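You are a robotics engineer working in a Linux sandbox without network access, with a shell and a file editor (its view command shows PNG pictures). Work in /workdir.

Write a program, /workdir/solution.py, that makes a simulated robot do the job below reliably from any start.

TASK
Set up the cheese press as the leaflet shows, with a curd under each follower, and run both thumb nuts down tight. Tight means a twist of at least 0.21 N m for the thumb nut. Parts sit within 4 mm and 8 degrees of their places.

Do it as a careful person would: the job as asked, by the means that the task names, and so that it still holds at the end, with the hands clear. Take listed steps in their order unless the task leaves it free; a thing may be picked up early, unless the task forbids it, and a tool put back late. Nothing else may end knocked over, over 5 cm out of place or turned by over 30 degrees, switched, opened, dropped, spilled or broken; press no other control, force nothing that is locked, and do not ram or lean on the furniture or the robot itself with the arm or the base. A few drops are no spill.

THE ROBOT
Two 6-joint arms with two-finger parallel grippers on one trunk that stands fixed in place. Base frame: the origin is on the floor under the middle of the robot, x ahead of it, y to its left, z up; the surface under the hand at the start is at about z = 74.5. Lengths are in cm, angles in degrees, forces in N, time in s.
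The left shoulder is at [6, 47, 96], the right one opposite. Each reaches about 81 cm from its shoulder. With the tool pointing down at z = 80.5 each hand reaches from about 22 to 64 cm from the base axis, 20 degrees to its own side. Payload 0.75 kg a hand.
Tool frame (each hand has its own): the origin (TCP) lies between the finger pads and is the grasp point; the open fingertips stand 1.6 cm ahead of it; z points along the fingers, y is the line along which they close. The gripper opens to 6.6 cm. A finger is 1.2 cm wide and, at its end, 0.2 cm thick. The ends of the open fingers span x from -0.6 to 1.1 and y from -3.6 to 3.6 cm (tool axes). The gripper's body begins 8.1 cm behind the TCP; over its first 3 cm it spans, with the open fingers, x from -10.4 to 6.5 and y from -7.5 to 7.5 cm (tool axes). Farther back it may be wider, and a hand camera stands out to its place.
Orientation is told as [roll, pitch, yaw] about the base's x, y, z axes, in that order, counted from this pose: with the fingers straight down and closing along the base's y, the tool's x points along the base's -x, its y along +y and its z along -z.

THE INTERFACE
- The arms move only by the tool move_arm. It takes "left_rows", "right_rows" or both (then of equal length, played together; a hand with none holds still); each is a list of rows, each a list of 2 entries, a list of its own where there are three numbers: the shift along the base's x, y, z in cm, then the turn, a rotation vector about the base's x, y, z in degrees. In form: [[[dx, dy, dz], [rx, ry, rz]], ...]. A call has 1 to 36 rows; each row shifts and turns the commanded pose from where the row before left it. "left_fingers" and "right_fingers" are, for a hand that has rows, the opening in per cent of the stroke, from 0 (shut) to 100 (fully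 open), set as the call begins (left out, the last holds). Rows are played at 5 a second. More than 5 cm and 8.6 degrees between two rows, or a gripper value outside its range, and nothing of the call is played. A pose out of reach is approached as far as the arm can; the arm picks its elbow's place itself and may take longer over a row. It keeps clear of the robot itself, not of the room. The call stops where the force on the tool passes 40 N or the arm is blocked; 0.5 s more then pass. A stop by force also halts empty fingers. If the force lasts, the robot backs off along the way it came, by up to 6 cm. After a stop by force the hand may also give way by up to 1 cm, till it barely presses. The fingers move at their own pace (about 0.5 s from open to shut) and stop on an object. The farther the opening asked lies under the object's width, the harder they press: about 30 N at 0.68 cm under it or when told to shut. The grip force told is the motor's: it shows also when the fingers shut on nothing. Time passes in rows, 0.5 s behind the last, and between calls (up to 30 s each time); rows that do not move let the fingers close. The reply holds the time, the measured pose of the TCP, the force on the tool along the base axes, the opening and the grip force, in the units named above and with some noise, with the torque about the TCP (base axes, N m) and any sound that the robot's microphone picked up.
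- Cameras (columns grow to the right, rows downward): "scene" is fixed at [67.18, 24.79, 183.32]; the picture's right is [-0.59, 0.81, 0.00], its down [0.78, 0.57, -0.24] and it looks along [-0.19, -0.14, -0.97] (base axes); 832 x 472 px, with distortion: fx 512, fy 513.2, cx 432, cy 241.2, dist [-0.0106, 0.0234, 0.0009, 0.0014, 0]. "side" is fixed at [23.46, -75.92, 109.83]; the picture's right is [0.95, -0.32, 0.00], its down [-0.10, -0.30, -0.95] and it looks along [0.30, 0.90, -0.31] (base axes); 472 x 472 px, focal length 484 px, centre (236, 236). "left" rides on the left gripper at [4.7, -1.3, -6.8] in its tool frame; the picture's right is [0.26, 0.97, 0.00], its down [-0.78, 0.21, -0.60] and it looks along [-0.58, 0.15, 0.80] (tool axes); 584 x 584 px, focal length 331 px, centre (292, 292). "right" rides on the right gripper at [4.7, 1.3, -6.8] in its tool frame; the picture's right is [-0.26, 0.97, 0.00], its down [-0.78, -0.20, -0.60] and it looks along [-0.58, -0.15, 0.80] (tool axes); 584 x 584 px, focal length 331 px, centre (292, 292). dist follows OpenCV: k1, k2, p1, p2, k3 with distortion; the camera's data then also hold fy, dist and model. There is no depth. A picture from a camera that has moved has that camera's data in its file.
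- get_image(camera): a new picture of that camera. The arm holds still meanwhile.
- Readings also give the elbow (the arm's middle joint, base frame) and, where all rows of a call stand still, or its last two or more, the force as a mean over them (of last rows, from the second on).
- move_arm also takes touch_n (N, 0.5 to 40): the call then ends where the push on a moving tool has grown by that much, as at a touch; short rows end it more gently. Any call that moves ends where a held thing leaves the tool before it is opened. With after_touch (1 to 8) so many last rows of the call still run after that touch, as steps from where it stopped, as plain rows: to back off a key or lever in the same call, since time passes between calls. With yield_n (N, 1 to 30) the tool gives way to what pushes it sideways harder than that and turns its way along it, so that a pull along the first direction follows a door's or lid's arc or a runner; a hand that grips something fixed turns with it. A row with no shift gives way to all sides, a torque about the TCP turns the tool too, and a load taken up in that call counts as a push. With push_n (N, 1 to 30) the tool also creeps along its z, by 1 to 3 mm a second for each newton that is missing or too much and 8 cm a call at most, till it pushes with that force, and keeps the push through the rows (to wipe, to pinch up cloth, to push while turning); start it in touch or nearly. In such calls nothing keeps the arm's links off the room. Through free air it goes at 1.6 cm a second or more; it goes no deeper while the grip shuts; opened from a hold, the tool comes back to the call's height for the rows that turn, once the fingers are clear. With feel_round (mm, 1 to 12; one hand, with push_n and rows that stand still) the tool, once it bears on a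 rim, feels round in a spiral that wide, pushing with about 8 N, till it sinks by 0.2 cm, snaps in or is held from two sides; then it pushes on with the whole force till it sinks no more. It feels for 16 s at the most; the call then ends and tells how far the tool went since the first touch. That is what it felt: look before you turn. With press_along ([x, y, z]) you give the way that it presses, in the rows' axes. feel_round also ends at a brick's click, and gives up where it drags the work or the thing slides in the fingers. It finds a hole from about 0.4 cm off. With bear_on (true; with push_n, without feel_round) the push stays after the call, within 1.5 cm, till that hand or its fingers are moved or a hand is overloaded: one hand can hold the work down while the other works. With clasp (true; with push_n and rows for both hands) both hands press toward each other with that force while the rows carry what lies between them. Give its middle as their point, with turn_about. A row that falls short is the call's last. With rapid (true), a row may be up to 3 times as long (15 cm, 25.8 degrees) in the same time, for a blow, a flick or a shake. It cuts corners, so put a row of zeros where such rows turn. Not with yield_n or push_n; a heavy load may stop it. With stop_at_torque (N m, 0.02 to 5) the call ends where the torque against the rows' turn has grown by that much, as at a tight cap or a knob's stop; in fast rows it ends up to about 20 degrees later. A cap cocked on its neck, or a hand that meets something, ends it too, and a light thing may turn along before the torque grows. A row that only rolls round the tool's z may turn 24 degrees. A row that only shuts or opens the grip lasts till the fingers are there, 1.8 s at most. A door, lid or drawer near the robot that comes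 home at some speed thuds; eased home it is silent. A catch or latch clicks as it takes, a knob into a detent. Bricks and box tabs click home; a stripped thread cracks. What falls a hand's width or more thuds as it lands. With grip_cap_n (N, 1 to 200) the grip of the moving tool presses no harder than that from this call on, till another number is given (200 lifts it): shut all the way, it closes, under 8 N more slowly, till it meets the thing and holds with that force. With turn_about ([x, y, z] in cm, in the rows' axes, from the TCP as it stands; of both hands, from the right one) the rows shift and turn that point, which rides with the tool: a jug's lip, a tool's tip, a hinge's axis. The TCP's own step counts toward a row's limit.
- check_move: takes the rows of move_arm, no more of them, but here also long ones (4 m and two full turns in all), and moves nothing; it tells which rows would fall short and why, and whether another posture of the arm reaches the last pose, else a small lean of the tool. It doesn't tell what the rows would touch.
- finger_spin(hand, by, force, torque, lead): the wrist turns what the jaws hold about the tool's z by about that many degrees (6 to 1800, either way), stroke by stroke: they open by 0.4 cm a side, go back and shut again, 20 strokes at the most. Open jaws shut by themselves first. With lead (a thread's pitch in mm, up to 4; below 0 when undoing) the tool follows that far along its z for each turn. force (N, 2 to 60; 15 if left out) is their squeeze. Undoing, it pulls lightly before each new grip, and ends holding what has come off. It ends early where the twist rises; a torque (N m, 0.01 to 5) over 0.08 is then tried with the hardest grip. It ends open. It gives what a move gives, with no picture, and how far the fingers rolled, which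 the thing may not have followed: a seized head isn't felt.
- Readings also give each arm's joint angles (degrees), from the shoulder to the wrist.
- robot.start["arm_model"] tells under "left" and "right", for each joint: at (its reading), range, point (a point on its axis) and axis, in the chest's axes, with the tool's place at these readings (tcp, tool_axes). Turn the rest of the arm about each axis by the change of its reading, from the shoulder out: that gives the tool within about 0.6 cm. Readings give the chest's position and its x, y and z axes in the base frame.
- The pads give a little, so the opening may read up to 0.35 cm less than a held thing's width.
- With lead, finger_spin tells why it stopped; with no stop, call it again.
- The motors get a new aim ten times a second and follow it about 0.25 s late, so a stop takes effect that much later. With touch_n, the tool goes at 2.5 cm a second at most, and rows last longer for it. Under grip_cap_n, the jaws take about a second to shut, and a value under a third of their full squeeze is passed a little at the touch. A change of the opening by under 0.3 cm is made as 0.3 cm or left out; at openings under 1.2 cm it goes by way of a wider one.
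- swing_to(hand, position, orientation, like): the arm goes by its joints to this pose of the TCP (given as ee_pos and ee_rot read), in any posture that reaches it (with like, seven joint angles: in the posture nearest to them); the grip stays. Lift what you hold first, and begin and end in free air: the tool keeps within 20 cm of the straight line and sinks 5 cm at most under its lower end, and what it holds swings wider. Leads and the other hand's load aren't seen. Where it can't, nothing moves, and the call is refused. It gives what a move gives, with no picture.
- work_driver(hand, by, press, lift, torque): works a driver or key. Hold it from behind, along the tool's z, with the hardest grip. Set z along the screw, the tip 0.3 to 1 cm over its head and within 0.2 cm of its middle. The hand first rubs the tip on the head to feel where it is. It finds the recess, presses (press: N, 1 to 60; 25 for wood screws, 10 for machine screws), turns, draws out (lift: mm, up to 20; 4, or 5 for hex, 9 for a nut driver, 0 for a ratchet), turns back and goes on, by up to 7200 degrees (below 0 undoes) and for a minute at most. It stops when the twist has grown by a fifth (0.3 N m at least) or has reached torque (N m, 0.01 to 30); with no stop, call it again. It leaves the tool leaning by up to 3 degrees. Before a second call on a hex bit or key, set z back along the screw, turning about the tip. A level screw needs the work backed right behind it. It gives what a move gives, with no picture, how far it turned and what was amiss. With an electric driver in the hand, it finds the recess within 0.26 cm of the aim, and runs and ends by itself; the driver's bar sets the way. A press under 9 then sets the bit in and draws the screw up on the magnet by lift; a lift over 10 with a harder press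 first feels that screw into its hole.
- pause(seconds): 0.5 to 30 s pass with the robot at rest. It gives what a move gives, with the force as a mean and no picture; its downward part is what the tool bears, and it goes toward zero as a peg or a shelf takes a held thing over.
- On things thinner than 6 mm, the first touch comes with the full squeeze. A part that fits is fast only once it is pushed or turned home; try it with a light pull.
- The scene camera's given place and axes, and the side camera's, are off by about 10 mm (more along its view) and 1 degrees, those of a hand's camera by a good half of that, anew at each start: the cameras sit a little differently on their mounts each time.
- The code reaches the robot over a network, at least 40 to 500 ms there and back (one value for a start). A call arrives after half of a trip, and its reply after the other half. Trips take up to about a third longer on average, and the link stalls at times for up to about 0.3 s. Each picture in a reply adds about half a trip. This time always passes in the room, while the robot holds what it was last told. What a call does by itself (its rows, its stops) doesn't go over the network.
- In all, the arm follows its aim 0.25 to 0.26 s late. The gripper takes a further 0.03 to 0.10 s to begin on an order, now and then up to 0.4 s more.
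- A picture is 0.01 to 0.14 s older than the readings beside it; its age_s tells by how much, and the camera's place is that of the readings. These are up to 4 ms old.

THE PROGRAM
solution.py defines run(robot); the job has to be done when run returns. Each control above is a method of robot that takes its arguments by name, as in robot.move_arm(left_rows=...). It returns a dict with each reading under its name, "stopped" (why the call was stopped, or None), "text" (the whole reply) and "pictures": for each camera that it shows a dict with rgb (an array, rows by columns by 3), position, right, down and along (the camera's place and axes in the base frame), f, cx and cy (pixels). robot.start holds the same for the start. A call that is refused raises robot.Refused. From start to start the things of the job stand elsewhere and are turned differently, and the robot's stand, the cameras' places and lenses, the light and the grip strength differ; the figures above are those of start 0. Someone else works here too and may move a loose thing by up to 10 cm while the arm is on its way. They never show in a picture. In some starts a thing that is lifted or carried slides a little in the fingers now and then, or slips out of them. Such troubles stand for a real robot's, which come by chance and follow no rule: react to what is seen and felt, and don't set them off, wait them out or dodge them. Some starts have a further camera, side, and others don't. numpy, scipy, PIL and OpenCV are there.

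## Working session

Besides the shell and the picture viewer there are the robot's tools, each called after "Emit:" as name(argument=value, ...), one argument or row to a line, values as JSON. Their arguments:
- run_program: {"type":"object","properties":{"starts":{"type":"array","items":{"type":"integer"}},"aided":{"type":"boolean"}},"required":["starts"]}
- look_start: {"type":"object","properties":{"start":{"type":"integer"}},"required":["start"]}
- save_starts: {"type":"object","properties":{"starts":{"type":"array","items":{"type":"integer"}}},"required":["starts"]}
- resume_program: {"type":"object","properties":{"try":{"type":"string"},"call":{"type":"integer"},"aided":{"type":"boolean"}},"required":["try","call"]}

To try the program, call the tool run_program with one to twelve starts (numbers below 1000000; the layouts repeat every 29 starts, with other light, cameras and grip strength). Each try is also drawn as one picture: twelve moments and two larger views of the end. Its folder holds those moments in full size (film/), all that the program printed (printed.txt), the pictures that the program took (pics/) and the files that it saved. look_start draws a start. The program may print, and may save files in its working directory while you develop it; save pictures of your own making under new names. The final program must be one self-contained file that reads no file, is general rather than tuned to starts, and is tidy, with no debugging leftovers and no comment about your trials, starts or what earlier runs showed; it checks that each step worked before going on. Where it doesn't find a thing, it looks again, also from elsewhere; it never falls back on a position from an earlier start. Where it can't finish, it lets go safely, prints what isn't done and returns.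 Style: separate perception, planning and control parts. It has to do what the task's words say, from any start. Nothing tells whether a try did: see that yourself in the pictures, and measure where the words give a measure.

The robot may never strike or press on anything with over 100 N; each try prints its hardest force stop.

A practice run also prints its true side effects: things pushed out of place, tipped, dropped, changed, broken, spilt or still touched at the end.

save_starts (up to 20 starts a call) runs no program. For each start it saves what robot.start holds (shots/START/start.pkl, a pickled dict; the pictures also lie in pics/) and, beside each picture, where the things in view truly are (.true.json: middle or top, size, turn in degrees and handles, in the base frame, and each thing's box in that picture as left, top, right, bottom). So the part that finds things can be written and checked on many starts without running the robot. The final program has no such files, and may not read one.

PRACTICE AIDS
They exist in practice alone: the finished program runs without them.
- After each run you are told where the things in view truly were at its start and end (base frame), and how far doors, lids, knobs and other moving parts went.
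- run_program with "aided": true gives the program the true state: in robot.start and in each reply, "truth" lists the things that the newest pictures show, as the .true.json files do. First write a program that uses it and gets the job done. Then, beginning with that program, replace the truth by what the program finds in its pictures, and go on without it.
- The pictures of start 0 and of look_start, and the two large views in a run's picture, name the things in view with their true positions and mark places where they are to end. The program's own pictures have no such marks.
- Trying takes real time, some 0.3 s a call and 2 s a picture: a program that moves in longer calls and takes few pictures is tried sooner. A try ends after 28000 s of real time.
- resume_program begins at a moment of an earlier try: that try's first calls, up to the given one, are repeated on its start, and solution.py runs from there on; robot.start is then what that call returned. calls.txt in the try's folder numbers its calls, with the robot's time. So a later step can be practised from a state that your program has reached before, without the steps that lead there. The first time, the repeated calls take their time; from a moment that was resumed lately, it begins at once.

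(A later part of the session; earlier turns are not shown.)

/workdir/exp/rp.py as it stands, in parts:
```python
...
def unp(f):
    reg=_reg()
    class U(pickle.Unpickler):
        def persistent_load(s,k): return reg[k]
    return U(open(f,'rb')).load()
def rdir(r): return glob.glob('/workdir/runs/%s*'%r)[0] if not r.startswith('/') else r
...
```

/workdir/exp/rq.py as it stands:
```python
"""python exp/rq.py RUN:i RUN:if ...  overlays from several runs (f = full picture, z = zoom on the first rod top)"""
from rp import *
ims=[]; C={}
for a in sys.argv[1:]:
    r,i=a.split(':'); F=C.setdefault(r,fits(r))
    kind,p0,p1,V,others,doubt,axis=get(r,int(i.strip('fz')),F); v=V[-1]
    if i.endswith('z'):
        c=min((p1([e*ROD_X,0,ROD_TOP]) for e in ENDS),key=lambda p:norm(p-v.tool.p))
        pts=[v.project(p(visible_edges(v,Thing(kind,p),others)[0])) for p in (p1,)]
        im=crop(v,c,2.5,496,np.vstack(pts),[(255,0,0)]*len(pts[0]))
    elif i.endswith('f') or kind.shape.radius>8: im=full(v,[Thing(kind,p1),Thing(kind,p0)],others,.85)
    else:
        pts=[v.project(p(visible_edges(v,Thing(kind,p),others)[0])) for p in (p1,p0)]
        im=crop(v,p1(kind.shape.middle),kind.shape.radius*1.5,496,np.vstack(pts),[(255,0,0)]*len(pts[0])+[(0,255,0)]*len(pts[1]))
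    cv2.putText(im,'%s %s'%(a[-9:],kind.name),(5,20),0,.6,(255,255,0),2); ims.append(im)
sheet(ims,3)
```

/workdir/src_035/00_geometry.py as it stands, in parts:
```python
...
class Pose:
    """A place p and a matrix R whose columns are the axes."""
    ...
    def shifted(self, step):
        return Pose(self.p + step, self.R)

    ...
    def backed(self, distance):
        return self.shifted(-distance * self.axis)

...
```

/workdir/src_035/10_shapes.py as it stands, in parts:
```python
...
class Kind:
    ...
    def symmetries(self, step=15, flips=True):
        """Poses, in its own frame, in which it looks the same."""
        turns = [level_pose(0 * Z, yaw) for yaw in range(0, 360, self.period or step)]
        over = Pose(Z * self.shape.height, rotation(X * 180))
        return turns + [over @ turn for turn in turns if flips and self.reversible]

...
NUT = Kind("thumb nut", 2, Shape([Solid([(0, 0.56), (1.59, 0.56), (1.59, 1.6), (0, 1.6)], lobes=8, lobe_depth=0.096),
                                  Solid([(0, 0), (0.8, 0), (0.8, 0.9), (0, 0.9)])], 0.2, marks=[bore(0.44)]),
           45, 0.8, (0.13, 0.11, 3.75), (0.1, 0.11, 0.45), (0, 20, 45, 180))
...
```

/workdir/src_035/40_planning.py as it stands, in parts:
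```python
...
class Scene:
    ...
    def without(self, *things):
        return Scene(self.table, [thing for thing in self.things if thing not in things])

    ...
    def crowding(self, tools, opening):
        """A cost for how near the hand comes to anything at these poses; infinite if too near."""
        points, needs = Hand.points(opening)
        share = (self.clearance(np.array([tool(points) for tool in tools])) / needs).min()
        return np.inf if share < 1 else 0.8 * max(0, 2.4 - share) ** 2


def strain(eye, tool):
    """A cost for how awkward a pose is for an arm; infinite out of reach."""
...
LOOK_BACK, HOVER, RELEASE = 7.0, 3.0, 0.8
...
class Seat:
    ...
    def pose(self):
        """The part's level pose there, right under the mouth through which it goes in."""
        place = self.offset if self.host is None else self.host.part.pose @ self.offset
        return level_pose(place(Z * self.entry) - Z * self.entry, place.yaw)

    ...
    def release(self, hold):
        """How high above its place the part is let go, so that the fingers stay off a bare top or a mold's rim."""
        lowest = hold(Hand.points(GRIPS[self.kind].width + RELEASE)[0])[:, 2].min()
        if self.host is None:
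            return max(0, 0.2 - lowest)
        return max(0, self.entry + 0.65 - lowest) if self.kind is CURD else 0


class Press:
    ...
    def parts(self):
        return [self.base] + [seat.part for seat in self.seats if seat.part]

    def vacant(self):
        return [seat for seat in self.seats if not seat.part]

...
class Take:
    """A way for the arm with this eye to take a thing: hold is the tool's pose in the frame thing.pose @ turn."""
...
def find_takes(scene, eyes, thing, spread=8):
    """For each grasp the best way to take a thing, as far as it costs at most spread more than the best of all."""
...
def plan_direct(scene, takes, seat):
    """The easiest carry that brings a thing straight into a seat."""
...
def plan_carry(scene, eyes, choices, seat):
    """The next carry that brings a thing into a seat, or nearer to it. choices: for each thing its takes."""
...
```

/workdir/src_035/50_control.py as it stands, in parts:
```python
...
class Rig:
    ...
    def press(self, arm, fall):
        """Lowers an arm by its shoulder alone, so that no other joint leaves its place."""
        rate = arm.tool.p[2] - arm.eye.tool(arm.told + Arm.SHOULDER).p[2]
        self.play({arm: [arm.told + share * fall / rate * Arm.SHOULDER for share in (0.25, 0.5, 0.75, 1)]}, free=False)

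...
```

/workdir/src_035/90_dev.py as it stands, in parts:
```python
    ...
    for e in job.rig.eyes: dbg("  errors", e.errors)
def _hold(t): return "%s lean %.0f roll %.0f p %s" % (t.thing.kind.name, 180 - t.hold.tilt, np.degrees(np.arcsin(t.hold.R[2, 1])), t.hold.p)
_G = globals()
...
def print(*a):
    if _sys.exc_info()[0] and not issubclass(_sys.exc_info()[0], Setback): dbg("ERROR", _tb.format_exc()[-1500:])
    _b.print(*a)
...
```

View /workdir/v/a.png

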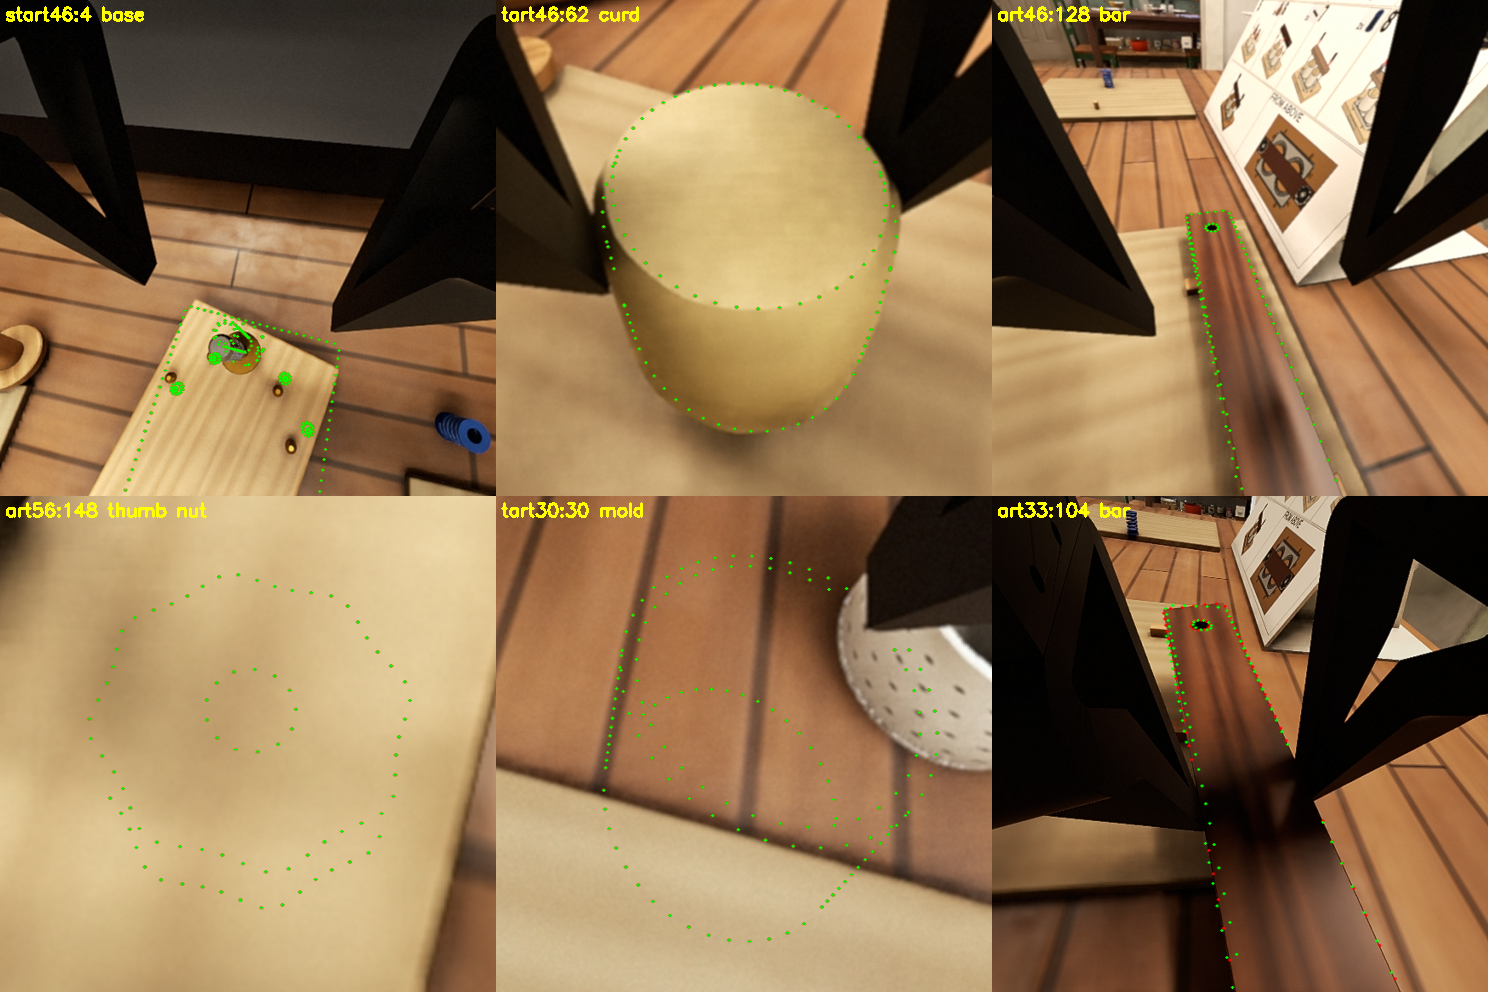

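```bash
cd /workdir && export OMP_NUM_THREADS=1; grep -E "REACH|PUT|SETBACK|thumb nut" runs/035_start49/dev.txt | sed -n '/REACH right thumb nut/,$p' | sed -E 's/ +/ /g' | cut -c1-140 | head -48; echo; grep -E "REACH|PUT|SETBACK|thumb nut" runs/035_start57/dev.txt | sed -n '/REACH right thumb nut/,$p' | sed -E 's/ +/ /g' | cut -c1-140 | head -24;  python exp/rq.py 035_start49:157 035_start49:158 035_start49:166 035_start49:167 035_start49:176 035_start57:154 | tail; grep -n "SURE\b.*=" src/*.py
```

```text
[390 871s] REACH right thumb nut lean 0 roll 0 p [0. 0. 2.3] cost 6.0 tool tilt 53
 fit#145 thumb nut n1 sup 0.59 k3/14 moved [ 0.06 0.14 -0.04] turned [-0.8 0.2 0.2] tilt 52.4 at [ 59.11 -38.07 75.81]
 fit#146 thumb nut n2 sup 0.59 k0/2 moved [ 0.02 0.02 -0.01] turned [-0.9 0.1 -0.5] tilt 51.5 at [ 59.13 -38.05 75.8 ]
 fit#147 thumb nut n1 sup 0.64 k0/1 moved [0.02 0.01 0. ] turned [-0.8 0.1 -0.3] tilt 50.7 at [ 59.15 -38.03 75.8 ]
 fit#148 thumb nut n1 sup 0.68 k0/2 moved [ 0.04 -0.01 0.09] turned [-0.9 0.9 -1. ] tilt 50.1 at [ 59.06 -38.25 78.15]
[402 892s] PUT thumb nut lean 1 roll -0 p [-0.1 -0.02 2.26] to [28.72 -8.53 91.53] cost 0.0
 fit#149 thumb nut n1 sup 0.48 k0/14 moved [ 0. -0.01 -0.01] turned [-0.2 -0.2 0.8] tilt 0.2 at [28.56 -8.47 95.69]
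 fit#151 thumb nut n1 sup 0.46 k0/14 moved [ 0. 0. -0.] turned [-0.1 -0.1 0.1] tilt 0.1 at [28.58 -8.4 93.87]
 fit#154 thumb nut n1 sup 0.68 k0/2 moved [-0.01 -0.02 0.02] turned [-0.2 -0. -0.1] tilt 2.4 at [28.76 -8.54 92.38]
 PUT off [ 0.01 -0.04 0.06] tilt 2.4
[415 919s] REACH right thumb nut lean 30 roll 0 p [-0.48 -0.37 2.14] cost 1.6 tool tilt 22
 fit#155 thumb nut n1 sup 0.51 k6/14 moved [0.05 0.08 0. ] turned [-0.3 0.3 0.1] tilt 44.3 at [ 38.69 -33.62 75.72]
 fit#156 thumb nut n2 sup 0.50 k10/14 moved [ 0. 0.01 -0.01] turned [-0.2 0.4 -0.2] tilt 43.9 at [ 38.7 -33.62 75.71]
 fit#157 thumb nut n1 sup 0.50 k10/13 moved [0.01 0.02 0.01] turned [-0.2 0.2 0. ] tilt 43.7 at [ 38.7 -33.6 75.73]
 fit#158 thumb nut n1 sup 0.28 k-1/14 moved [0. 0. 0.] turned [0. 0. 0.] tilt 44.1 at [ 38.65 -33.29 77.81] FAILED
[427 949s] SETBACK the thumb nut is not in the fingers
[428 953s] PUT thumb nut lean 30 roll -0 p [-0.67 -0.15 2.09] to [ 44. -34. 75.5] RELAY cost 1.8
 fit#159 thumb nut n1 sup 0.54 k5/14 moved [ 0.18 0.2 -0.04] turned [0.4 0.3 0.5] tilt 0.5 at [ 44.23 -33.69 76.26]
 PUT off [ 0.23 0.31 -0.04] tilt 0.5
 fit#161 thumb nut n6 sup 0.77 k0/2 moved [-0.05 -0.08 0.03] turned [0. 0.2 0.2] tilt 0.6 at [ 44.18 -33.77 76.29]
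 fit#162 thumb nut n4 sup 0.53 k9/14 moved [-0.05 0.02 -0.02] turned [-0.1 0. 0.2] tilt 2.3 at [28.71 -8.54 92.37]
 thumb nut [ 44.18 -33.77 76.29] yaw -89 tilt 1 sup 0.47
 thumb nut [28.75 -8.56 92.39] yaw -139 tilt 2 sup 0.45
[479 1099s] REACH right thumb nut lean 45 roll 0 p [-0.67 -0.52 1.95] cost 4.6 tool tilt 44
 fit#164 thumb nut n1 sup 0.58 k13/14 moved [ 0.2 -0.15 -0.16] turned [-2. -0.8 -0.3] tilt 1.7 at [ 44.39 -33.92 76.13]
 fit#165 thumb nut n2 sup 0.55 k0/14 moved [-0.03 0.04 0.04] turned [ 0.2 -0.1 0. ] tilt 1.5 at [ 44.35 -33.88 76.17]
 fit#166 thumb nut n1 sup 0.50 k0/13 moved [-0. 0.01 0.01] turned [ 0.1 -0.1 -0. ] tilt 1.5 at [ 44.35 -33.87 76.18]
 fit#167 thumb nut n1 sup 0.25 k11/14 moved [0.11 0.01 0.05] turned [-0.1 -0.4 3.7] tilt 1.9 at [ 43.94 -34.26 78.09]
[491 1122s] SETBACK no arm can bring a thumb nut to its place
[492 1126s] PUT thumb nut lean 45 roll -0 p [-0.93 -0.22 1.93] to [ 44. -34. 75.5] RELAY cost 4.2
 fit#168 thumb nut n1 sup 0.54 k13/14 moved [ 0.17 0.15 -0.16] turned [-1.7 -0.1 -6.8] tilt 1.7 at [ 44.32 -33.64 76.14]
 PUT off [ 0.32 0.33 -0.16] tilt 1.7
 fit#170 thumb nut n6 sup 0.72 k0/2 moved [-0.16 0.17 0.09] turned [ 0. 0.2 -0.1] tilt 1.7 at [ 44.16 -33.47 76.23]
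 fit#171 thumb nut n2 sup 0.60 k13/14 moved [-0. 0.06 0.07] turned [-2.9 1.6 0.1] tilt 2.0 at [28.76 -8.49 92.47]
 thumb nut [ 44.16 -33.47 76.23] yaw -97 tilt 2 sup 0.47
 thumb nut [28.76 -8.55 92.4 ] yaw -139 tilt 2 sup 0.45
[540 1246s] REACH right thumb nut lean 45 roll 0 p [-0.67 -0.52 1.95] cost 5.3 tool tilt 44
 fit#173 thumb nut n1 sup 0.57 k13/14 moved [ 0.02 0.19 -0.07] turned [2.2 1.1 1.3] tilt 1.4 at [ 44.18 -33.27 76.16]
 fit#174 thumb nut n2 sup 0.53 k9/14 moved [ 0.02 -0.02 0.01] turned [ 0.2 -0.1 -0.1] tilt 1.3 at [ 44.19 -33.29 76.18]
 fit#175 thumb nut n1 sup 0.51 k4/13 moved [ 0.01 -0.01 0.01] turned [ 0.2 -0.2 0. ] tilt 1.3 at [ 44.2 -33.3 76.18]
 fit#176 thumb nut n1 sup 0.25 k11/14 moved [-0.14 -0.01 0.07] turned [0.7 0.3 5.4] tilt 1.5 at [ 44.55 -33.17 78.41]
[552 1269s] SETBACK no arm can bring a thumb nut to its place
[553 1272s] PUT thumb nut lean 44 roll -0 p [-1.05 -0.31 1.91] to [ 44. -34. 75.5] RELAY cost 4.1
 fit#177 thumb nut n1 sup 0.55 k13/14 moved [ 0.29 0.03 -0.2 ] turned [-1.9 0.3 -6.2] tilt 1.9 at [ 44.57 -33.58 76.1 ]
 PUT off [ 0.56 0.4 -0.2 ] tilt 1.9
 fit#179 thumb nut n6 sup 0.75 k0/2 moved [-0.17 0.2 0.09] turned [0. 0.1 0.1] tilt 1.9 at [ 44.4 -33.38 76.19]
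 fit#180 thumb nut n4 sup 0.54 k12/14 moved [-0.02 0.02 -0.03] turned [-0.3 -0. 0.1] tilt 2.1 at [28.73 -8.53 92.38]
 thumb nut [ 44.4 -33.38 76.19] yaw -96 tilt 2 sup 0.47

[397 832s] REACH right thumb nut lean 0 roll 0 p [0. 0. 2.] cost 0.0 tool tilt 0
 fit#141 thumb nut n1 sup 0.81 k1/2 moved [-0.02 -0.03 0.03] turned [-0.7 2.7 0.8] tilt 3.0 at [ 58.65 -39.79 76.32]
 fit#142 thumb nut n2 sup 0.73 k0/2 moved [-0.01 -0. 0. ] turned [ 0.1 -0.1 0. ] tilt 2.9 at [ 58.64 -39.79 76.32]
 fit#143 thumb nut n1 sup 0.67 k0/1 moved [-0.01 -0. 0.01] turned [ 0.2 -0.2 -0. ] tilt 2.7 at [ 58.63 -39.79 76.33]
 fit#144 thumb nut n1 sup 0.56 k0/2 moved [ 0.02 0. -0.01] turned [ 0.2 -0.2 -0.3] tilt 2.4 at [ 58.61 -39.7 78.65]
[411 852s] PUT thumb nut lean 0 roll -0 p [-0.12 -0. 1.91] to [36.55 -8.53 91.71] cost 0.0
 fit#145 thumb nut n1 sup 0.49 k2/14 moved [-0.01 -0. -0. ] turned [ 0.1 -0. -0.2] tilt 0.6 at [36.35 -8.71 95.82]
 fit#147 thumb nut n1 sup 0.48 k6/14 moved [ 0. 0. -0.] turned [0.1 0. 0.3] tilt 0.1 at [36.51 -8.54 93.45]
 fit#150 thumb nut n1 sup 0.69 k0/2 moved [ 0.03 -0.08 0.06] turned [ 0.2 0.1 -0.8] tilt 1.6 at [36.53 -8.62 92.4 ]
 PUT off [-0.03 0.02 0.09] tilt 1.6
[425 880s] REACH right thumb nut lean 45 roll 0 p [-0.69 -0.28 1.84] cost 3.5 tool tilt 45
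 fit#151 thumb nut n1 sup 0.59 k0/2 moved [ 0.01 -0.01 -0.02] turned [ 0. -0.5 -0.2] tilt 0.6 at [ 40.93 -42.89 76.24]
 fit#152 thumb nut n2 sup 0.58 k0/2 moved [-0.01 -0. 0.01] turned [ 0.5 -0.4 0.1] tilt 0.9 at [ 40.93 -42.89 76.24]
 fit#153 thumb nut n1 sup 0.60 k0/1 moved [-0. 0. 0.] turned [ 0.4 -0. 0.1] tilt 1.0 at [ 40.92 -42.89 76.25]
 fit#154 thumb nut n1 sup 0.54 k13/14 moved [-0.29 0.17 0.15] turned [ 0.2 2.4 -4.5] tilt 2.5 at [ 40.49 -42.78 78.05]
[439 912s] SETBACK no arm can bring a thumb nut to its place
[440 915s] PUT thumb nut lean 46 roll -2 p [-0.69 -0.4 1.58] to [ 46. -40. 75.5] RELAY cost 4.4
 fit#155 thumb nut n1 sup 0.47 k3/14 moved [-0. -0.19 0.04] turned [-0.2 -0.2 -0.3] tilt 0.3 at [ 46.03 -40.02 76.34]
 PUT off [ 0.03 -0.02 0.04] tilt 0.3
 fit#157 thumb nut n6 sup 0.81 k0/2 moved [ 0.09 -0.23 -0.05] turned [-0.1 0.1 -0.3] tilt 0.3 at [ 46.12 -40.24 76.29]
 fit#158 thumb nut n4 sup 0.72 k0/2 moved [-0.01 0. -0.02] turned [ 0. 0.4 -0.8] tilt 1.5 at [36.48 -8.63 92.39]
 thumb nut [ 46.12 -40.24 76.29] yaw -91 tilt 0 sup 0.71
 thumb nut [36.49 -8.63 92.41] yaw -117 tilt 2 sup 0.70
[491 1048s] REACH right thumb nut lean 45 roll 0 p [-0.69 -0.28 1.84] cost 4.1 tool tilt 45
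src/30_search.py:124:GLIMPSED, SEEN, SURE, PLAIN = 0.2, 0.3, 0.45, 0.55
```

View /workdir/v/a.png

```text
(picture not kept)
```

```bash
cd /workdir && cat src/25_fit.py
```

```text
class Thing:
    """A part of some kind at a pose."""

    def __init__(self, kind, pose):
        self.kind, self.shape, self.pose = kind, kind.shape, pose

    @property
    def middle(self):
        return self.pose(self.shape.middle)

    def distance(self, points):
        return self.shape.distance(self.pose.local(points))

    def gap(self, other):
        """How far apart two things are; negative if they cut into each other."""
        return min(a.distance(b.pose(b.shape.skin)).min() for a, b in ((self, other), (other, self)))

    def hides(self, eye, points, flare=0.0):
        """Which points lie behind this thing for the eye, or within an angle, flare (radians), of its outline."""
        rays = unit(eye - points)
        passing = np.einsum("ni,ni->n", self.middle - points, rays)
        near = np.flatnonzero(norm(points + np.maximum(passing, 0)[:, None] * rays - self.middle) < self.shape.radius)
        hidden = np.zeros(len(points), bool)
        if len(near):
            first = np.maximum(passing[near] - self.shape.radius, 0.12)
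            last = np.minimum(passing[near] + self.shape.radius, norm(eye - points[near]))
            steps = first[:, None] + np.maximum(last - first, 0)[:, None] * np.linspace(0, 1, 28) ** 1.5
            gaps = self.distance(points[near, None] + steps[..., None] * rays[near, None])
            hidden[near] = np.any(gaps < flare * np.minimum(steps, 9) - 0.025, axis=1)
        return hidden


def visible_edges(view, thing, others):
    """The thing's edge points and tangents, in its own frame, that the view shows."""
    points, tangents = thing.shape.edges(thing.pose.local(view.camera.p))
    world = thing.pose(points)
    keep = np.flatnonzero(view.shows(world))
    for blocker in [thing, *others, *view.held]:
        keep = keep[~blocker.hides(view.camera.p, world[keep], 0.03 * (blocker is not thing))]
    return points[keep], tangents[keep]


def find_edges(view, pixels, tangents, reach):
    """For each pixel, how far along its normal the likeliest edge lies, and how clear it is (0 to 1)."""
    normals = tangents[:, ::-1] * [1, -1]
    offsets = np.arange(-int(2 * reach) - 2, int(2 * reach) + 3)
    line = pixels[:, None] + offsets[:, None] * normals[:, None]
    places = np.concatenate([line + along * tangents[:, None] for along in (-1.3, 0, 1.3)]).astype(np.float32)
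    colours = cv2.remap(view.rgb, places, None, cv2.INTER_LINEAR, borderMode=cv2.BORDER_REPLICATE)
    colours = colours.reshape(3, len(pixels), -1, 3).mean(0, dtype=np.float32)
    slope = norm(colours[:, 2:] - colours[:, :-2])
    before, here, after = slope[:, :-2], slope[:, 1:-1], slope[:, 2:]
    places = offsets[2:-2] + 0.5 * (after - before) / np.maximum(2 * here - before - after, 1e-3)
    clear = np.where((here >= before) & (here >= after), here ** 2 / (here ** 2 + 35.0 ** 2), 0)
    best = np.argmax(clear * np.exp(-0.5 * (np.clip(places, -50, 50) / reach) ** 2), axis=1)
    rows = np.arange(len(pixels))
    return np.where(clear[rows, best] > 0, places[rows, best], 0), clear[rows, best], normals


COMPASS = np.array([rotation(Z * yaw) @ X for yaw in range(0, 180, 30)])


class Guess:
    """A pose that is expected, and how far a point of the part, the pivot, may shift and turn from it along some axes."""

    def __init__(self, pose, shift, turn, pivot, axes=np.eye(3)):
        self.pose, self.pivot, self.doubt = pose, pivot, 2 * np.max(shift)
        self.scale = np.kron(np.eye(2), axes.T) / np.r_[np.ones(3) * shift, np.ones(3) * turn][:, None]

    @classmethod
    def vague(cls, kind, pose, doubt):
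        """For a part that may lie anyhow near a pose."""
        turn = np.degrees(doubt / kind.shape.radius)
        if kind.flat:
            return cls(level_pose([*pose.p[:2], TABLE_Z], pose.yaw), (doubt, doubt, 0.25), (0.4, 0.4, turn), kind.shape.middle)
        return cls(pose, doubt, turn, kind.shape.middle)

    @classmethod
    def resting(cls, thing, doubt):
        """For a thing that stands where it was seen or put, give or take doubt."""
        turn = min(np.degrees(doubt / 2 / thing.shape.radius), 4)
        tilt = 0.25 if thing.kind.flat else min(turn, 2)
        return cls(thing.pose, (doubt / 2, doubt / 2, min(doubt / 2, 0.15)), (tilt, tilt, turn), thing.shape.middle)

    @classmethod
    def held(cls, thing, tool):
        """For a thing between the pads, along which it may slide and turn. They also square a pan's wall and a nut's lobes."""
        across = tool.R[:, 1]
        along = unit(np.cross(across, thing.pose.axis))
        turn = (5 if thing.kind is PAN else 1.5, 2, 8 if thing.kind is NUT else 1)
        return cls(thing.pose, (0.15, 0.08, 0.15), turn, thing.pose.local(tool.p), np.c_[along, across, np.cross(along, across)])

    def variants(self):
        """Guesses round this one, each off in one way."""
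        changes = 1.5 * np.linalg.inv(self.scale).T
        for change in (*changes, *-changes):
            variant = copy.copy(self)
            variant.pose = self.pose.turned(change[3:], self.pose(self.pivot)).shifted(change[:3])
            yield variant

    def departure(self, pose):
        return self.scale @ np.r_[pose(self.pivot) - self.pose(self.pivot), rotation_vector(pose.R @ self.pose.R.T)]

    def surprise(self, pose):
        """How much more support a pose needs than the expected one."""
        return min(0.03 * np.log1p(self.departure(pose) ** 2).sum(), 0.28)


def fit(kind, pose, views, others=(), doubt=0.8, guess=None):
    """Moves a part until its edges lie on those of the pictures.

    doubt is how far off it may be at first. Returns the pose and its support: the share of its
    edges that the pictures bear out, for the direction of edges where that is least. With a
    guess, which draws the part toward it, a direction without any edges does not count.
    """
    prior = guess or Guess.vague(kind, pose, 2 * doubt + 0.4)
    reaches = np.geomspace(doubt, 0.03, 4 + int(2.2 * np.log2(doubt / 0.03)))
    for step, reach in enumerate(reaches):
        if step % 4 == 0:
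            seen = [(view, *visible_edges(view, Thing(kind, pose), others)) for view in views]
            seen = [entry for entry in seen if len(entry[1]) > 3]
        if not seen:
            return pose, 0.0
        pivot, slopes, misses, weights, agree = pose(prior.pivot), [], [], [], []
        for view, points, tangents in seen:
            world = pose(points)
            pixels, *nudged = view.project(world + 0.01 * np.r_[[0 * X], np.eye(3)][:, None])
            gradient = (np.stack(nudged, -1) - pixels[..., None]) / 0.01
            pixels_per_cm = view.f[0] / np.median(norm(world - view.camera.p))
            width = np.clip(reach * pixels_per_cm, 1.0, 14)
            miss, clear, normals = find_edges(view, pixels, unit(np.einsum("nij,nj->ni", gradient, tangents @ pose.R.T)), width)
            push = np.einsum("ni,nij->nj", normals, gradient)
            slopes.append(np.c_[push, np.radians(np.cross(world - pivot, push))] / width)
            misses.append(miss / width)
            weights.append(clear)
            agree.append(clear * np.exp(-0.5 * (miss / max(1.2, 0.04 * pixels_per_cm)) ** 2))
        slopes, misses, weights, agree = np.vstack(slopes), *map(np.concatenate, (misses, weights, agree))
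        stiffness, change = (1 + len(misses) / 25) * prior.scale.T, np.zeros(6)
        for _ in range(3):
            trust = weights / (1 + ((misses - slopes @ change) / 0.7) ** 2) ** 2
            change = np.linalg.solve((slopes.T * trust) @ slopes + stiffness @ prior.scale,
                                     slopes.T @ (trust * misses) - stiffness @ prior.departure(pose))
        pose = pose.turned(change[3:], pivot).shifted(change[:3])
    ways, unseen = (unit(slopes[:, :3]) @ COMPASS.T) ** 4, 0.02 * len(agree) + 2
    support = ((agree @ ways + unseen * agree.mean() * bool(guess)) / (ways.sum(0) + unseen)).min()
    return pose, support * min(len(agree) / 12, 1)
```

```bash
cd /workdir && export OMP_NUM_THREADS=1; for s in 49 57; do grep -E "REACH|PUT |SETBACK|checkpoint" runs/035_start$s/dev.txt | sed -n '/REACH right thumb nut/,$p' | sed -E 's/ +/ /g' | cut -c1-120 | tail -22 | head -16; echo; done; cat exp/lg.py exp/rp.py | head -60
```

```text
[492 1126s] PUT thumb nut lean 45 roll -0 p [-0.93 -0.22 1.93] to [ 44. -34. 75.5] RELAY cost 4.2
 PUT off [ 0.32 0.33 -0.16] tilt 1.7
checkpoint 539 time 1224.0 cpu 224
[540 1246s] REACH right thumb nut lean 45 roll 0 p [-0.67 -0.52 1.95] cost 5.3 tool tilt 44
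[552 1269s] SETBACK no arm can bring a thumb nut to its place
checkpoint 552 time 1268.7 cpu 229
[553 1272s] PUT thumb nut lean 44 roll -0 p [-1.05 -0.31 1.91] to [ 44. -34. 75.5] RELAY cost 4.1
 PUT off [ 0.56 0.4 -0.2 ] tilt 1.9
checkpoint 603 time 1386.9 cpu 247
[604 1412s] REACH right thumb nut lean 15 roll 0 p [-0.23 -0.03 1.97] cost 1.2 tool tilt 13
[616 1432s] PUT thumb nut lean 15 roll 1 p [-0.3 -0.01 1.94] to [44. 2. 74.5] RELAY cost 1.8
 PUT off [-0.09 0.08 -0.03] tilt 0.5
checkpoint 622 time 1446.7 cpu 254
[623 1457s] REACH left thumb nut lean 0 roll 0 p [0. 0. 2.] cost 2.8 tool tilt 0
[638 1482s] PUT thumb nut lean 2 roll -1 p [-0.12 0.04 1.75] to [35.32 9.73 91.54] cost 0.0
 PUT off [ 0. -0.01 0.05] tilt 1.8

[411 852s] PUT thumb nut lean 0 roll -0 p [-0.12 -0. 1.91] to [36.55 -8.53 91.71] cost 0.0
 PUT off [-0.03 0.02 0.09] tilt 1.6
checkpoint 425 time 880.4 cpu 150
[425 880s] REACH right thumb nut lean 45 roll 0 p [-0.69 -0.28 1.84] cost 3.5 tool tilt 45
[439 912s] SETBACK no arm can bring a thumb nut to its place
checkpoint 439 time 911.8 cpu 155
[440 915s] PUT thumb nut lean 46 roll -2 p [-0.69 -0.4 1.58] to [ 46. -40. 75.5] RELAY cost 4.4
 PUT off [ 0.03 -0.02 0.04] tilt 0.3
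checkpoint 490 time 1024.4 cpu 174
[491 1048s] REACH right thumb nut lean 45 roll 0 p [-0.69 -0.28 1.84] cost 4.1 tool tilt 45
[503 1070s] PUT thumb nut lean 47 roll -1 p [-0.55 -0.29 1.76] to [44. 4. 74.5] RELAY cost 5.4
 PUT off [-0.4 -0.07 0.01] tilt 0.6
checkpoint 509 time 1087.4 cpu 182
[510 1097s] REACH left thumb nut lean 0 roll 0 p [0. 0. 2.] cost 0.2 tool tilt 1
[522 1116s] PUT thumb nut lean 0 roll 0 p [-0.02 0. 1.94] to [29.54 9.49 91.54] cost 0.0
 PUT off [-0.02 -0.01 0.03] tilt 3.2

"""python exp/lg.py RUN a b hand : readings of calls a..b"""
import pickle,sys,numpy as np
np.set_printoptions(precision=2,suppress=True,linewidth=200)
st,log=pickle.load(open('/workdir/runs/%s/log.pkl'%sys.argv[1],'rb')); h=sys.argv[4]
for i in range(int(sys.argv[2]),min(int(sys.argv[3]),len(log))+1):
    n,k,o=log[i-1]
    tr=[(t['name'][-5:],t.get('middle')) for t in o.get('truth') or [] if len(sys.argv)>5 and sys.argv[5] in t['name']]
    if n=='get_image':
        if tr: print(i,'pic',tr)
        continue
    r=k.get(h+'_rows'); s=np.sum(r,0) if r else np.zeros((2,3))
    print(i,n[:5],len(r or []),'d',s[0],s[1].round(0),'fing',k.get(h+'_fingers') and round(k[h+'_fingers']),'p',o[h+'_ee_pos'],'rot',o[h+'_ee_rot'],'w',o[h+'_width'],'F',o[h+'_contact_force'],(o.get('stopped') or '')[:40])
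from ds import *
import S,glob
def _reg():
    reg={k:v for k,v in vars(S).items() if isinstance(v,(Kind,type)) and not k.startswith('_')}
    reg.update({k+'.shape':v.shape for k,v in reg.items() if isinstance(v,Kind)}); reg['SPY']=reg['REFUSED']=None
    return reg
def unp(f):
    reg=_reg()
    class U(pickle.Unpickler):
        def persistent_load(s,k): return reg[k]
    return U(open(f,'rb')).load()
def rdir(r): return glob.glob('/workdir/runs/%s*'%r)[0] if not r.startswith('/') else r
_order={}
def fill(r,v):
    if v.rgb is None:
        d=rdir(r)
        if d not in _order:
            log=pickle.load(open(d+'/log.pkl','rb'))[1]; idx=[i+1 for i,c in enumerate(log) if c[0]=='get_image']
            files=[f for f in sorted(glob.glob(d+'/pics/*.png'),key=lambda f:int(f.split('/')[-1].split('_')[0])) if not f.split('/')[-1].startswith('000')]
            _order[d]=dict(zip(idx,files[-len(idx):]))
        v.rgb=cv2.imread(_order[d][v.index])[...,::-1].copy()
    return v
def fits(r): return unp(rdir(r)+'/fits.pkl')
def get(r,i,F=None):
    kind,p0,p1,V,others,doubt,axis=(F or fits(r))[i]
    return kind,p0,p1,[fill(r,v) for v in V],others,doubt,axis
def full(v,things,others=(),scale=1.0):
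    im=cv2.resize(v.rgb,None,fx=scale,fy=scale,interpolation=cv2.INTER_CUBIC)
    for t,c in zip(things,((255,0,0),(0,255,0),(0,128,255))):
        for q in (v.project(t.pose(visible_edges(v,t,others)[0]))+.5)*scale-.5: cv2.circle(im,(int(q[0]*16),int(q[1]*16)),14,c,-1,cv2.LINE_AA,4)
    return im[::-1,::-1].copy()
if __name__=='__main__':
    r=sys.argv[1]; F=fits(r); ims=[]
    for a in sys.argv[2:]:
        kind,p0,p1,V,others,doubt,axis=get(r,int(a.strip('f')),F); v=V[-1]
        if a.endswith('f') or kind.shape.radius>8: im=full(v,[Thing(kind,p1),Thing(kind,p0)],others,.85)
        else:
            pts=[v.project(p(visible_edges(v,Thing(kind,p),others)[0])) for p in (p1,p0)]
            im=crop(v,p1(kind.shape.middle),kind.shape.radius*1.5,496,np.vstack(pts),[(255,0,0)]*len(pts[0])+[(0,255,0)]*len(pts[1]))
        cv2.putText(im,'%s %s'%(a,kind.name),(5,20),0,.6,(255,255,0),2); ims.append(im)
    sheet(ims,3)
View.held=[]
```

```bash
cd /workdir && export OMP_NUM_THREADS=1; cat > exp/q1.py <<'E'
from rp import *
np.set_printoptions(precision=2,suppress=True)
for r,a,b in (('035_start57',425,439),('035_start49',539,552)):
    j=unp(rdir(r)+'/ck_%d.pkl'%a); k=unp(rdir(r)+'/ck_%d.pkl'%b)
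    sc=j.worker.scene; eyes=j.rig.eyes; seat=j.worker.press.vacant()[0]
    loose=[t for t in sc.without(*j.worker.press.parts()).things if t.kind is seat.kind]
    ch=[find_takes(sc,eyes,t) for t in loose]
    print([(round(180-t.hold.tilt),round(t.cost,1),'LR'[eyes.index(t.eye)]) for t in sorted(ch[0],key=lambda t:t.cost)])
    c=plan_carry(sc,eyes,ch,seat); print(r,'plan',c.cost,c.seat.pose.p,180-c.take.hold.tilt,c.take.hold.p)
    for t in sorted(ch[0],key=lambda t:t.cost):
        print('   lean %.0f'%(180-t.hold.tilt),'%.1f'%t.cost,'%.1f'%plan_direct(sc,[t],c.seat).cost,end=';')
    arm=k.rig.arms[1]; take=Take(0,arm.eye,arm.load,Pose(),arm.hold,0); sc2=k.worker.scene
    print('\n actual',arm.hold.p,plan_direct(sc2,[take],c.seat).cost)
    s=c.seat
    for turn in NUT.symmetries(flips=False):
        way=[(s.pose@turn@take.hold).shifted(Z*up) for up in np.linspace(s.release(take.hold),s.entry+HOVER,6)]
        away=[way[0].backed(x) for x in (2,4,LOOK_BACK)]
        print('   ',[round(strain(arm.eye,w),1) for w in (way[0],way[-1],away[-1])],sc2.without(take.thing).crowding(way+away,3.8))
E
PYTHONPATH=exp python exp/q1.py; sed -n '/^class Hand:/,/^class /p' src/*.py | head -60
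```

```text
class Hand:
    """The gripper in the tool frame: two wedge fingers, the rail with its cameras, the wrist."""

    TIP, PAD_X, OPEN = 1.6, 0.3, 6.6
    DOWN = np.diag([-1.0, 1, -1])
    SECTIONS = np.array([(-7.2, -2.4, 2.4, 0.7, 3.4), (-5.3, -3.0, 3.0, 0.55, 3.0), (-2.7, -2.05, 2.05, 0.35, 2.5), (TIP, -0.2, 0.9, 0, 0.2)])
    FINGER = np.array([point for z, x0, x1, y0, y1 in interp1d(SECTIONS[:, 0], SECTIONS, axis=0)(TIP - np.linspace(0, 2.96, 14) ** 2)
                       for point in box_points((x0, y0, z), (x1, y1, z), 0.9)[::2]])
    FINGER_FACES = ConvexHull([(x, y, z) for z, x0, x1, y0, y1 in SECTIONS for x in (x0, x1) for y in (y0, y1)]).equations
    BOXES = np.array([((-3.5, -7.5, -11), (3.5, 7.5, -7.2)), ((3.5, -3, -9.5), (6.5, 3, -6.3)),
                      ((-12.5, -3, -15), (-3.5, 3, -9.3)), ((-4, -4, -22), (4, 4, -11))])
    BODY = np.vstack([box_points(low, high, 1.3) for low, high in BOXES])
    SHAPE = Shape([block(*(high - low)[:2], low[2], high[2], (low + high)[:2] / 2) for low, high in BOXES] + [block(5, 11, -7.2, TIP)], 2)

    @classmethod
    def points(cls, opening):
        """Points all over the hand, and the room that each of them needs."""
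        finger = cls.FINGER + Y * opening / 2
        points = np.vstack([finger, finger * (1, -1, 1), cls.BODY])
        return points, np.minimum(0.08 + 0.085 * (cls.TIP - points[:, 2]), 0.75)

    @classmethod
    def hides(cls, eye, points, opening, margin=0.12):
        """Which points, given in the tool frame, lie behind a finger for this eye."""
        hidden = np.zeros(len(points), bool)
        for side in ENDS:
            mirror, root = vec(1, side, 1), Y * opening / 2
            start, rays = eye * mirror - root, (points - eye) * mirror
            speed = rays @ cls.FINGER_FACES[:, :3].T
            time = (margin - cls.FINGER_FACES @ [*start, 1]) / np.where(np.abs(speed) < 1e-9, 1e-9, speed)
            enter, leave = np.where(speed < 0, time, 0).max(1), np.where(speed >= 0, time, 1).min(1)
            hidden |= np.maximum(enter, 0) < np.minimum(leave, 1)
        return hidden


GRIPPER = Kind("hand", 2, Hand.SHAPE, 360)


# ======================================================================================
# PERCEPTION
# ======================================================================================

def told_camera(picture):
    """The pose of a picture's camera as the robot tells it."""
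    axes = np.array([picture["right"], picture["down"], picture["along"]], float).T
    return Pose(picture["position"], Rotation.from_matrix(axes).as_matrix())


class View:Traceback (most recent call last):
  File "/workdir/exp/q1.py", line 1, in <module>
    from rp import *
  File "/workdir/exp/rp.py", line 1, in <module>
    from ds import *
  File "/workdir/exp/ds.py", line 2, in <module>
    from S import *
  File "/workdir/S.py", line 10, in <module>
    import cv2
ModuleNotFoundError: No module named 'cv2'
```

```bash
cd /workdir && export OMP_NUM_THREADS=1; python exp/q1.py
```

```text
[(0, np.float64(0.0), 'R'), (0, np.float64(0.0), 'R'), (0, np.float64(0.0), 'R'), (15, np.float64(0.3), 'R'), (15, np.float64(0.3), 'R'), (15, np.float64(0.3), 'R'), (15, np.float64(0.3), 'R'), (15, np.float64(0.3), 'R'), (15, np.float64(0.3), 'R'), (30, np.float64(1.1), 'R'), (30, np.float64(1.1), 'R'), (30, np.float64(1.1), 'R'), (30, np.float64(1.3), 'R'), (30, np.float64(1.3), 'R'), (30, np.float64(1.5), 'R'), (45, np.float64(3.1), 'R'), (45, np.float64(3.5), 'R'), (45, np.float64(3.7), 'R'), (45, np.float64(5.8), 'R'), (45, np.float64(5.8), 'R'), (45, np.float64(5.9), 'R')]
035_start57 plan 13.646679403383136 [44.   4.  74.5] 45.0 [-0.69 -0.28  1.84]
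   lean 0 0.0 inf;   lean 0 0.0 inf;   lean 0 0.0 inf;   lean 15 0.3 inf;   lean 15 0.3 inf;   lean 15 0.3 inf;   lean 15 0.3 inf;   lean 15 0.3 inf;   lean 15 0.3 inf;   lean 30 1.1 inf;   lean 30 1.1 inf;   lean 30 1.1 inf;   lean 30 1.3 inf;   lean 30 1.3 inf;   lean 30 1.5 inf;   lean 45 3.1 inf;   lean 45 3.5 8.5;   lean 45 3.7 inf;   lean 45 5.8 inf;   lean 45 5.8 inf;   lean 45 5.9 inf;
 actual [-0.69 -0.4   1.58] inf
    [3.2, 3.0, 3.0] inf
    [4.7, 4.4, 4.6] inf
    [inf, 3.1, 2.8] 0.3599502572522429
    [inf, inf, inf] 0.02755690191818587
    [inf, inf, inf] 0.02755690191818587
    [inf, inf, inf] 0.02755690191818587
    [inf, inf, inf] inf
    [inf, inf, inf] inf
[(0, np.float64(0.0), 'R'), (0, np.float64(0.0), 'R'), (0, np.float64(0.0), 'R'), (15, np.float64(0.2), 'R'), (15, np.float64(0.2), 'R'), (15, np.float64(0.2), 'R'), (15, np.float64(0.2), 'R'), (15, np.float64(0.2), 'R'), (15, np.float64(0.4), 'R'), (30, np.float64(1.0), 'R'), (30, np.float64(1.0), 'R'), (30, np.float64(1.0), 'R'), (30, np.float64(1.4), 'R'), (30, np.float64(1.4), 'R'), (30, np.float64(1.4), 'R'), (45, np.float64(3.5), 'R'), (45, np.float64(3.6), 'R'), (45, np.float64(3.6), 'R'), (45, np.float64(3.7), 'R'), (45, np.float64(3.7), 'R'), (45, np.float64(3.8), 'R')]
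035_start49 plan 14.005010742853077 [46.   8.  74.5] 45.0 [-0.67 -0.52  1.95]
   lean 0 0.0 inf;   lean 0 0.0 inf;   lean 0 0.0 inf;   lean 15 0.2 inf;   lean 15 0.2 inf;   lean 15 0.2 inf;   lean 15 0.2 inf;   lean 15 0.2 inf;   lean 15 0.4 inf;   lean 30 1.0 inf;   lean 30 1.0 inf;   lean 30 1.0 inf;   lean 30 1.4 inf;   lean 30 1.4 inf;   lean 30 1.4 inf;   lean 45 3.5 inf;   lean 45 3.6 inf;   lean 45 3.6 inf;   lean 45 3.7 9.0;   lean 45 3.7 inf;   lean 45 3.8 inf;
 actual [-1.05 -0.31  1.91] inf
    [2.8, 2.7, 2.9] inf
    [2.8, 2.7, 2.9] inf
    [inf, inf, inf] 0.0
    [inf, inf, inf] 0.0
    [inf, inf, inf] 0.0
    [inf, inf, inf] 0.0
    [inf, inf, inf] inf
    [inf, inf, inf] inf
```

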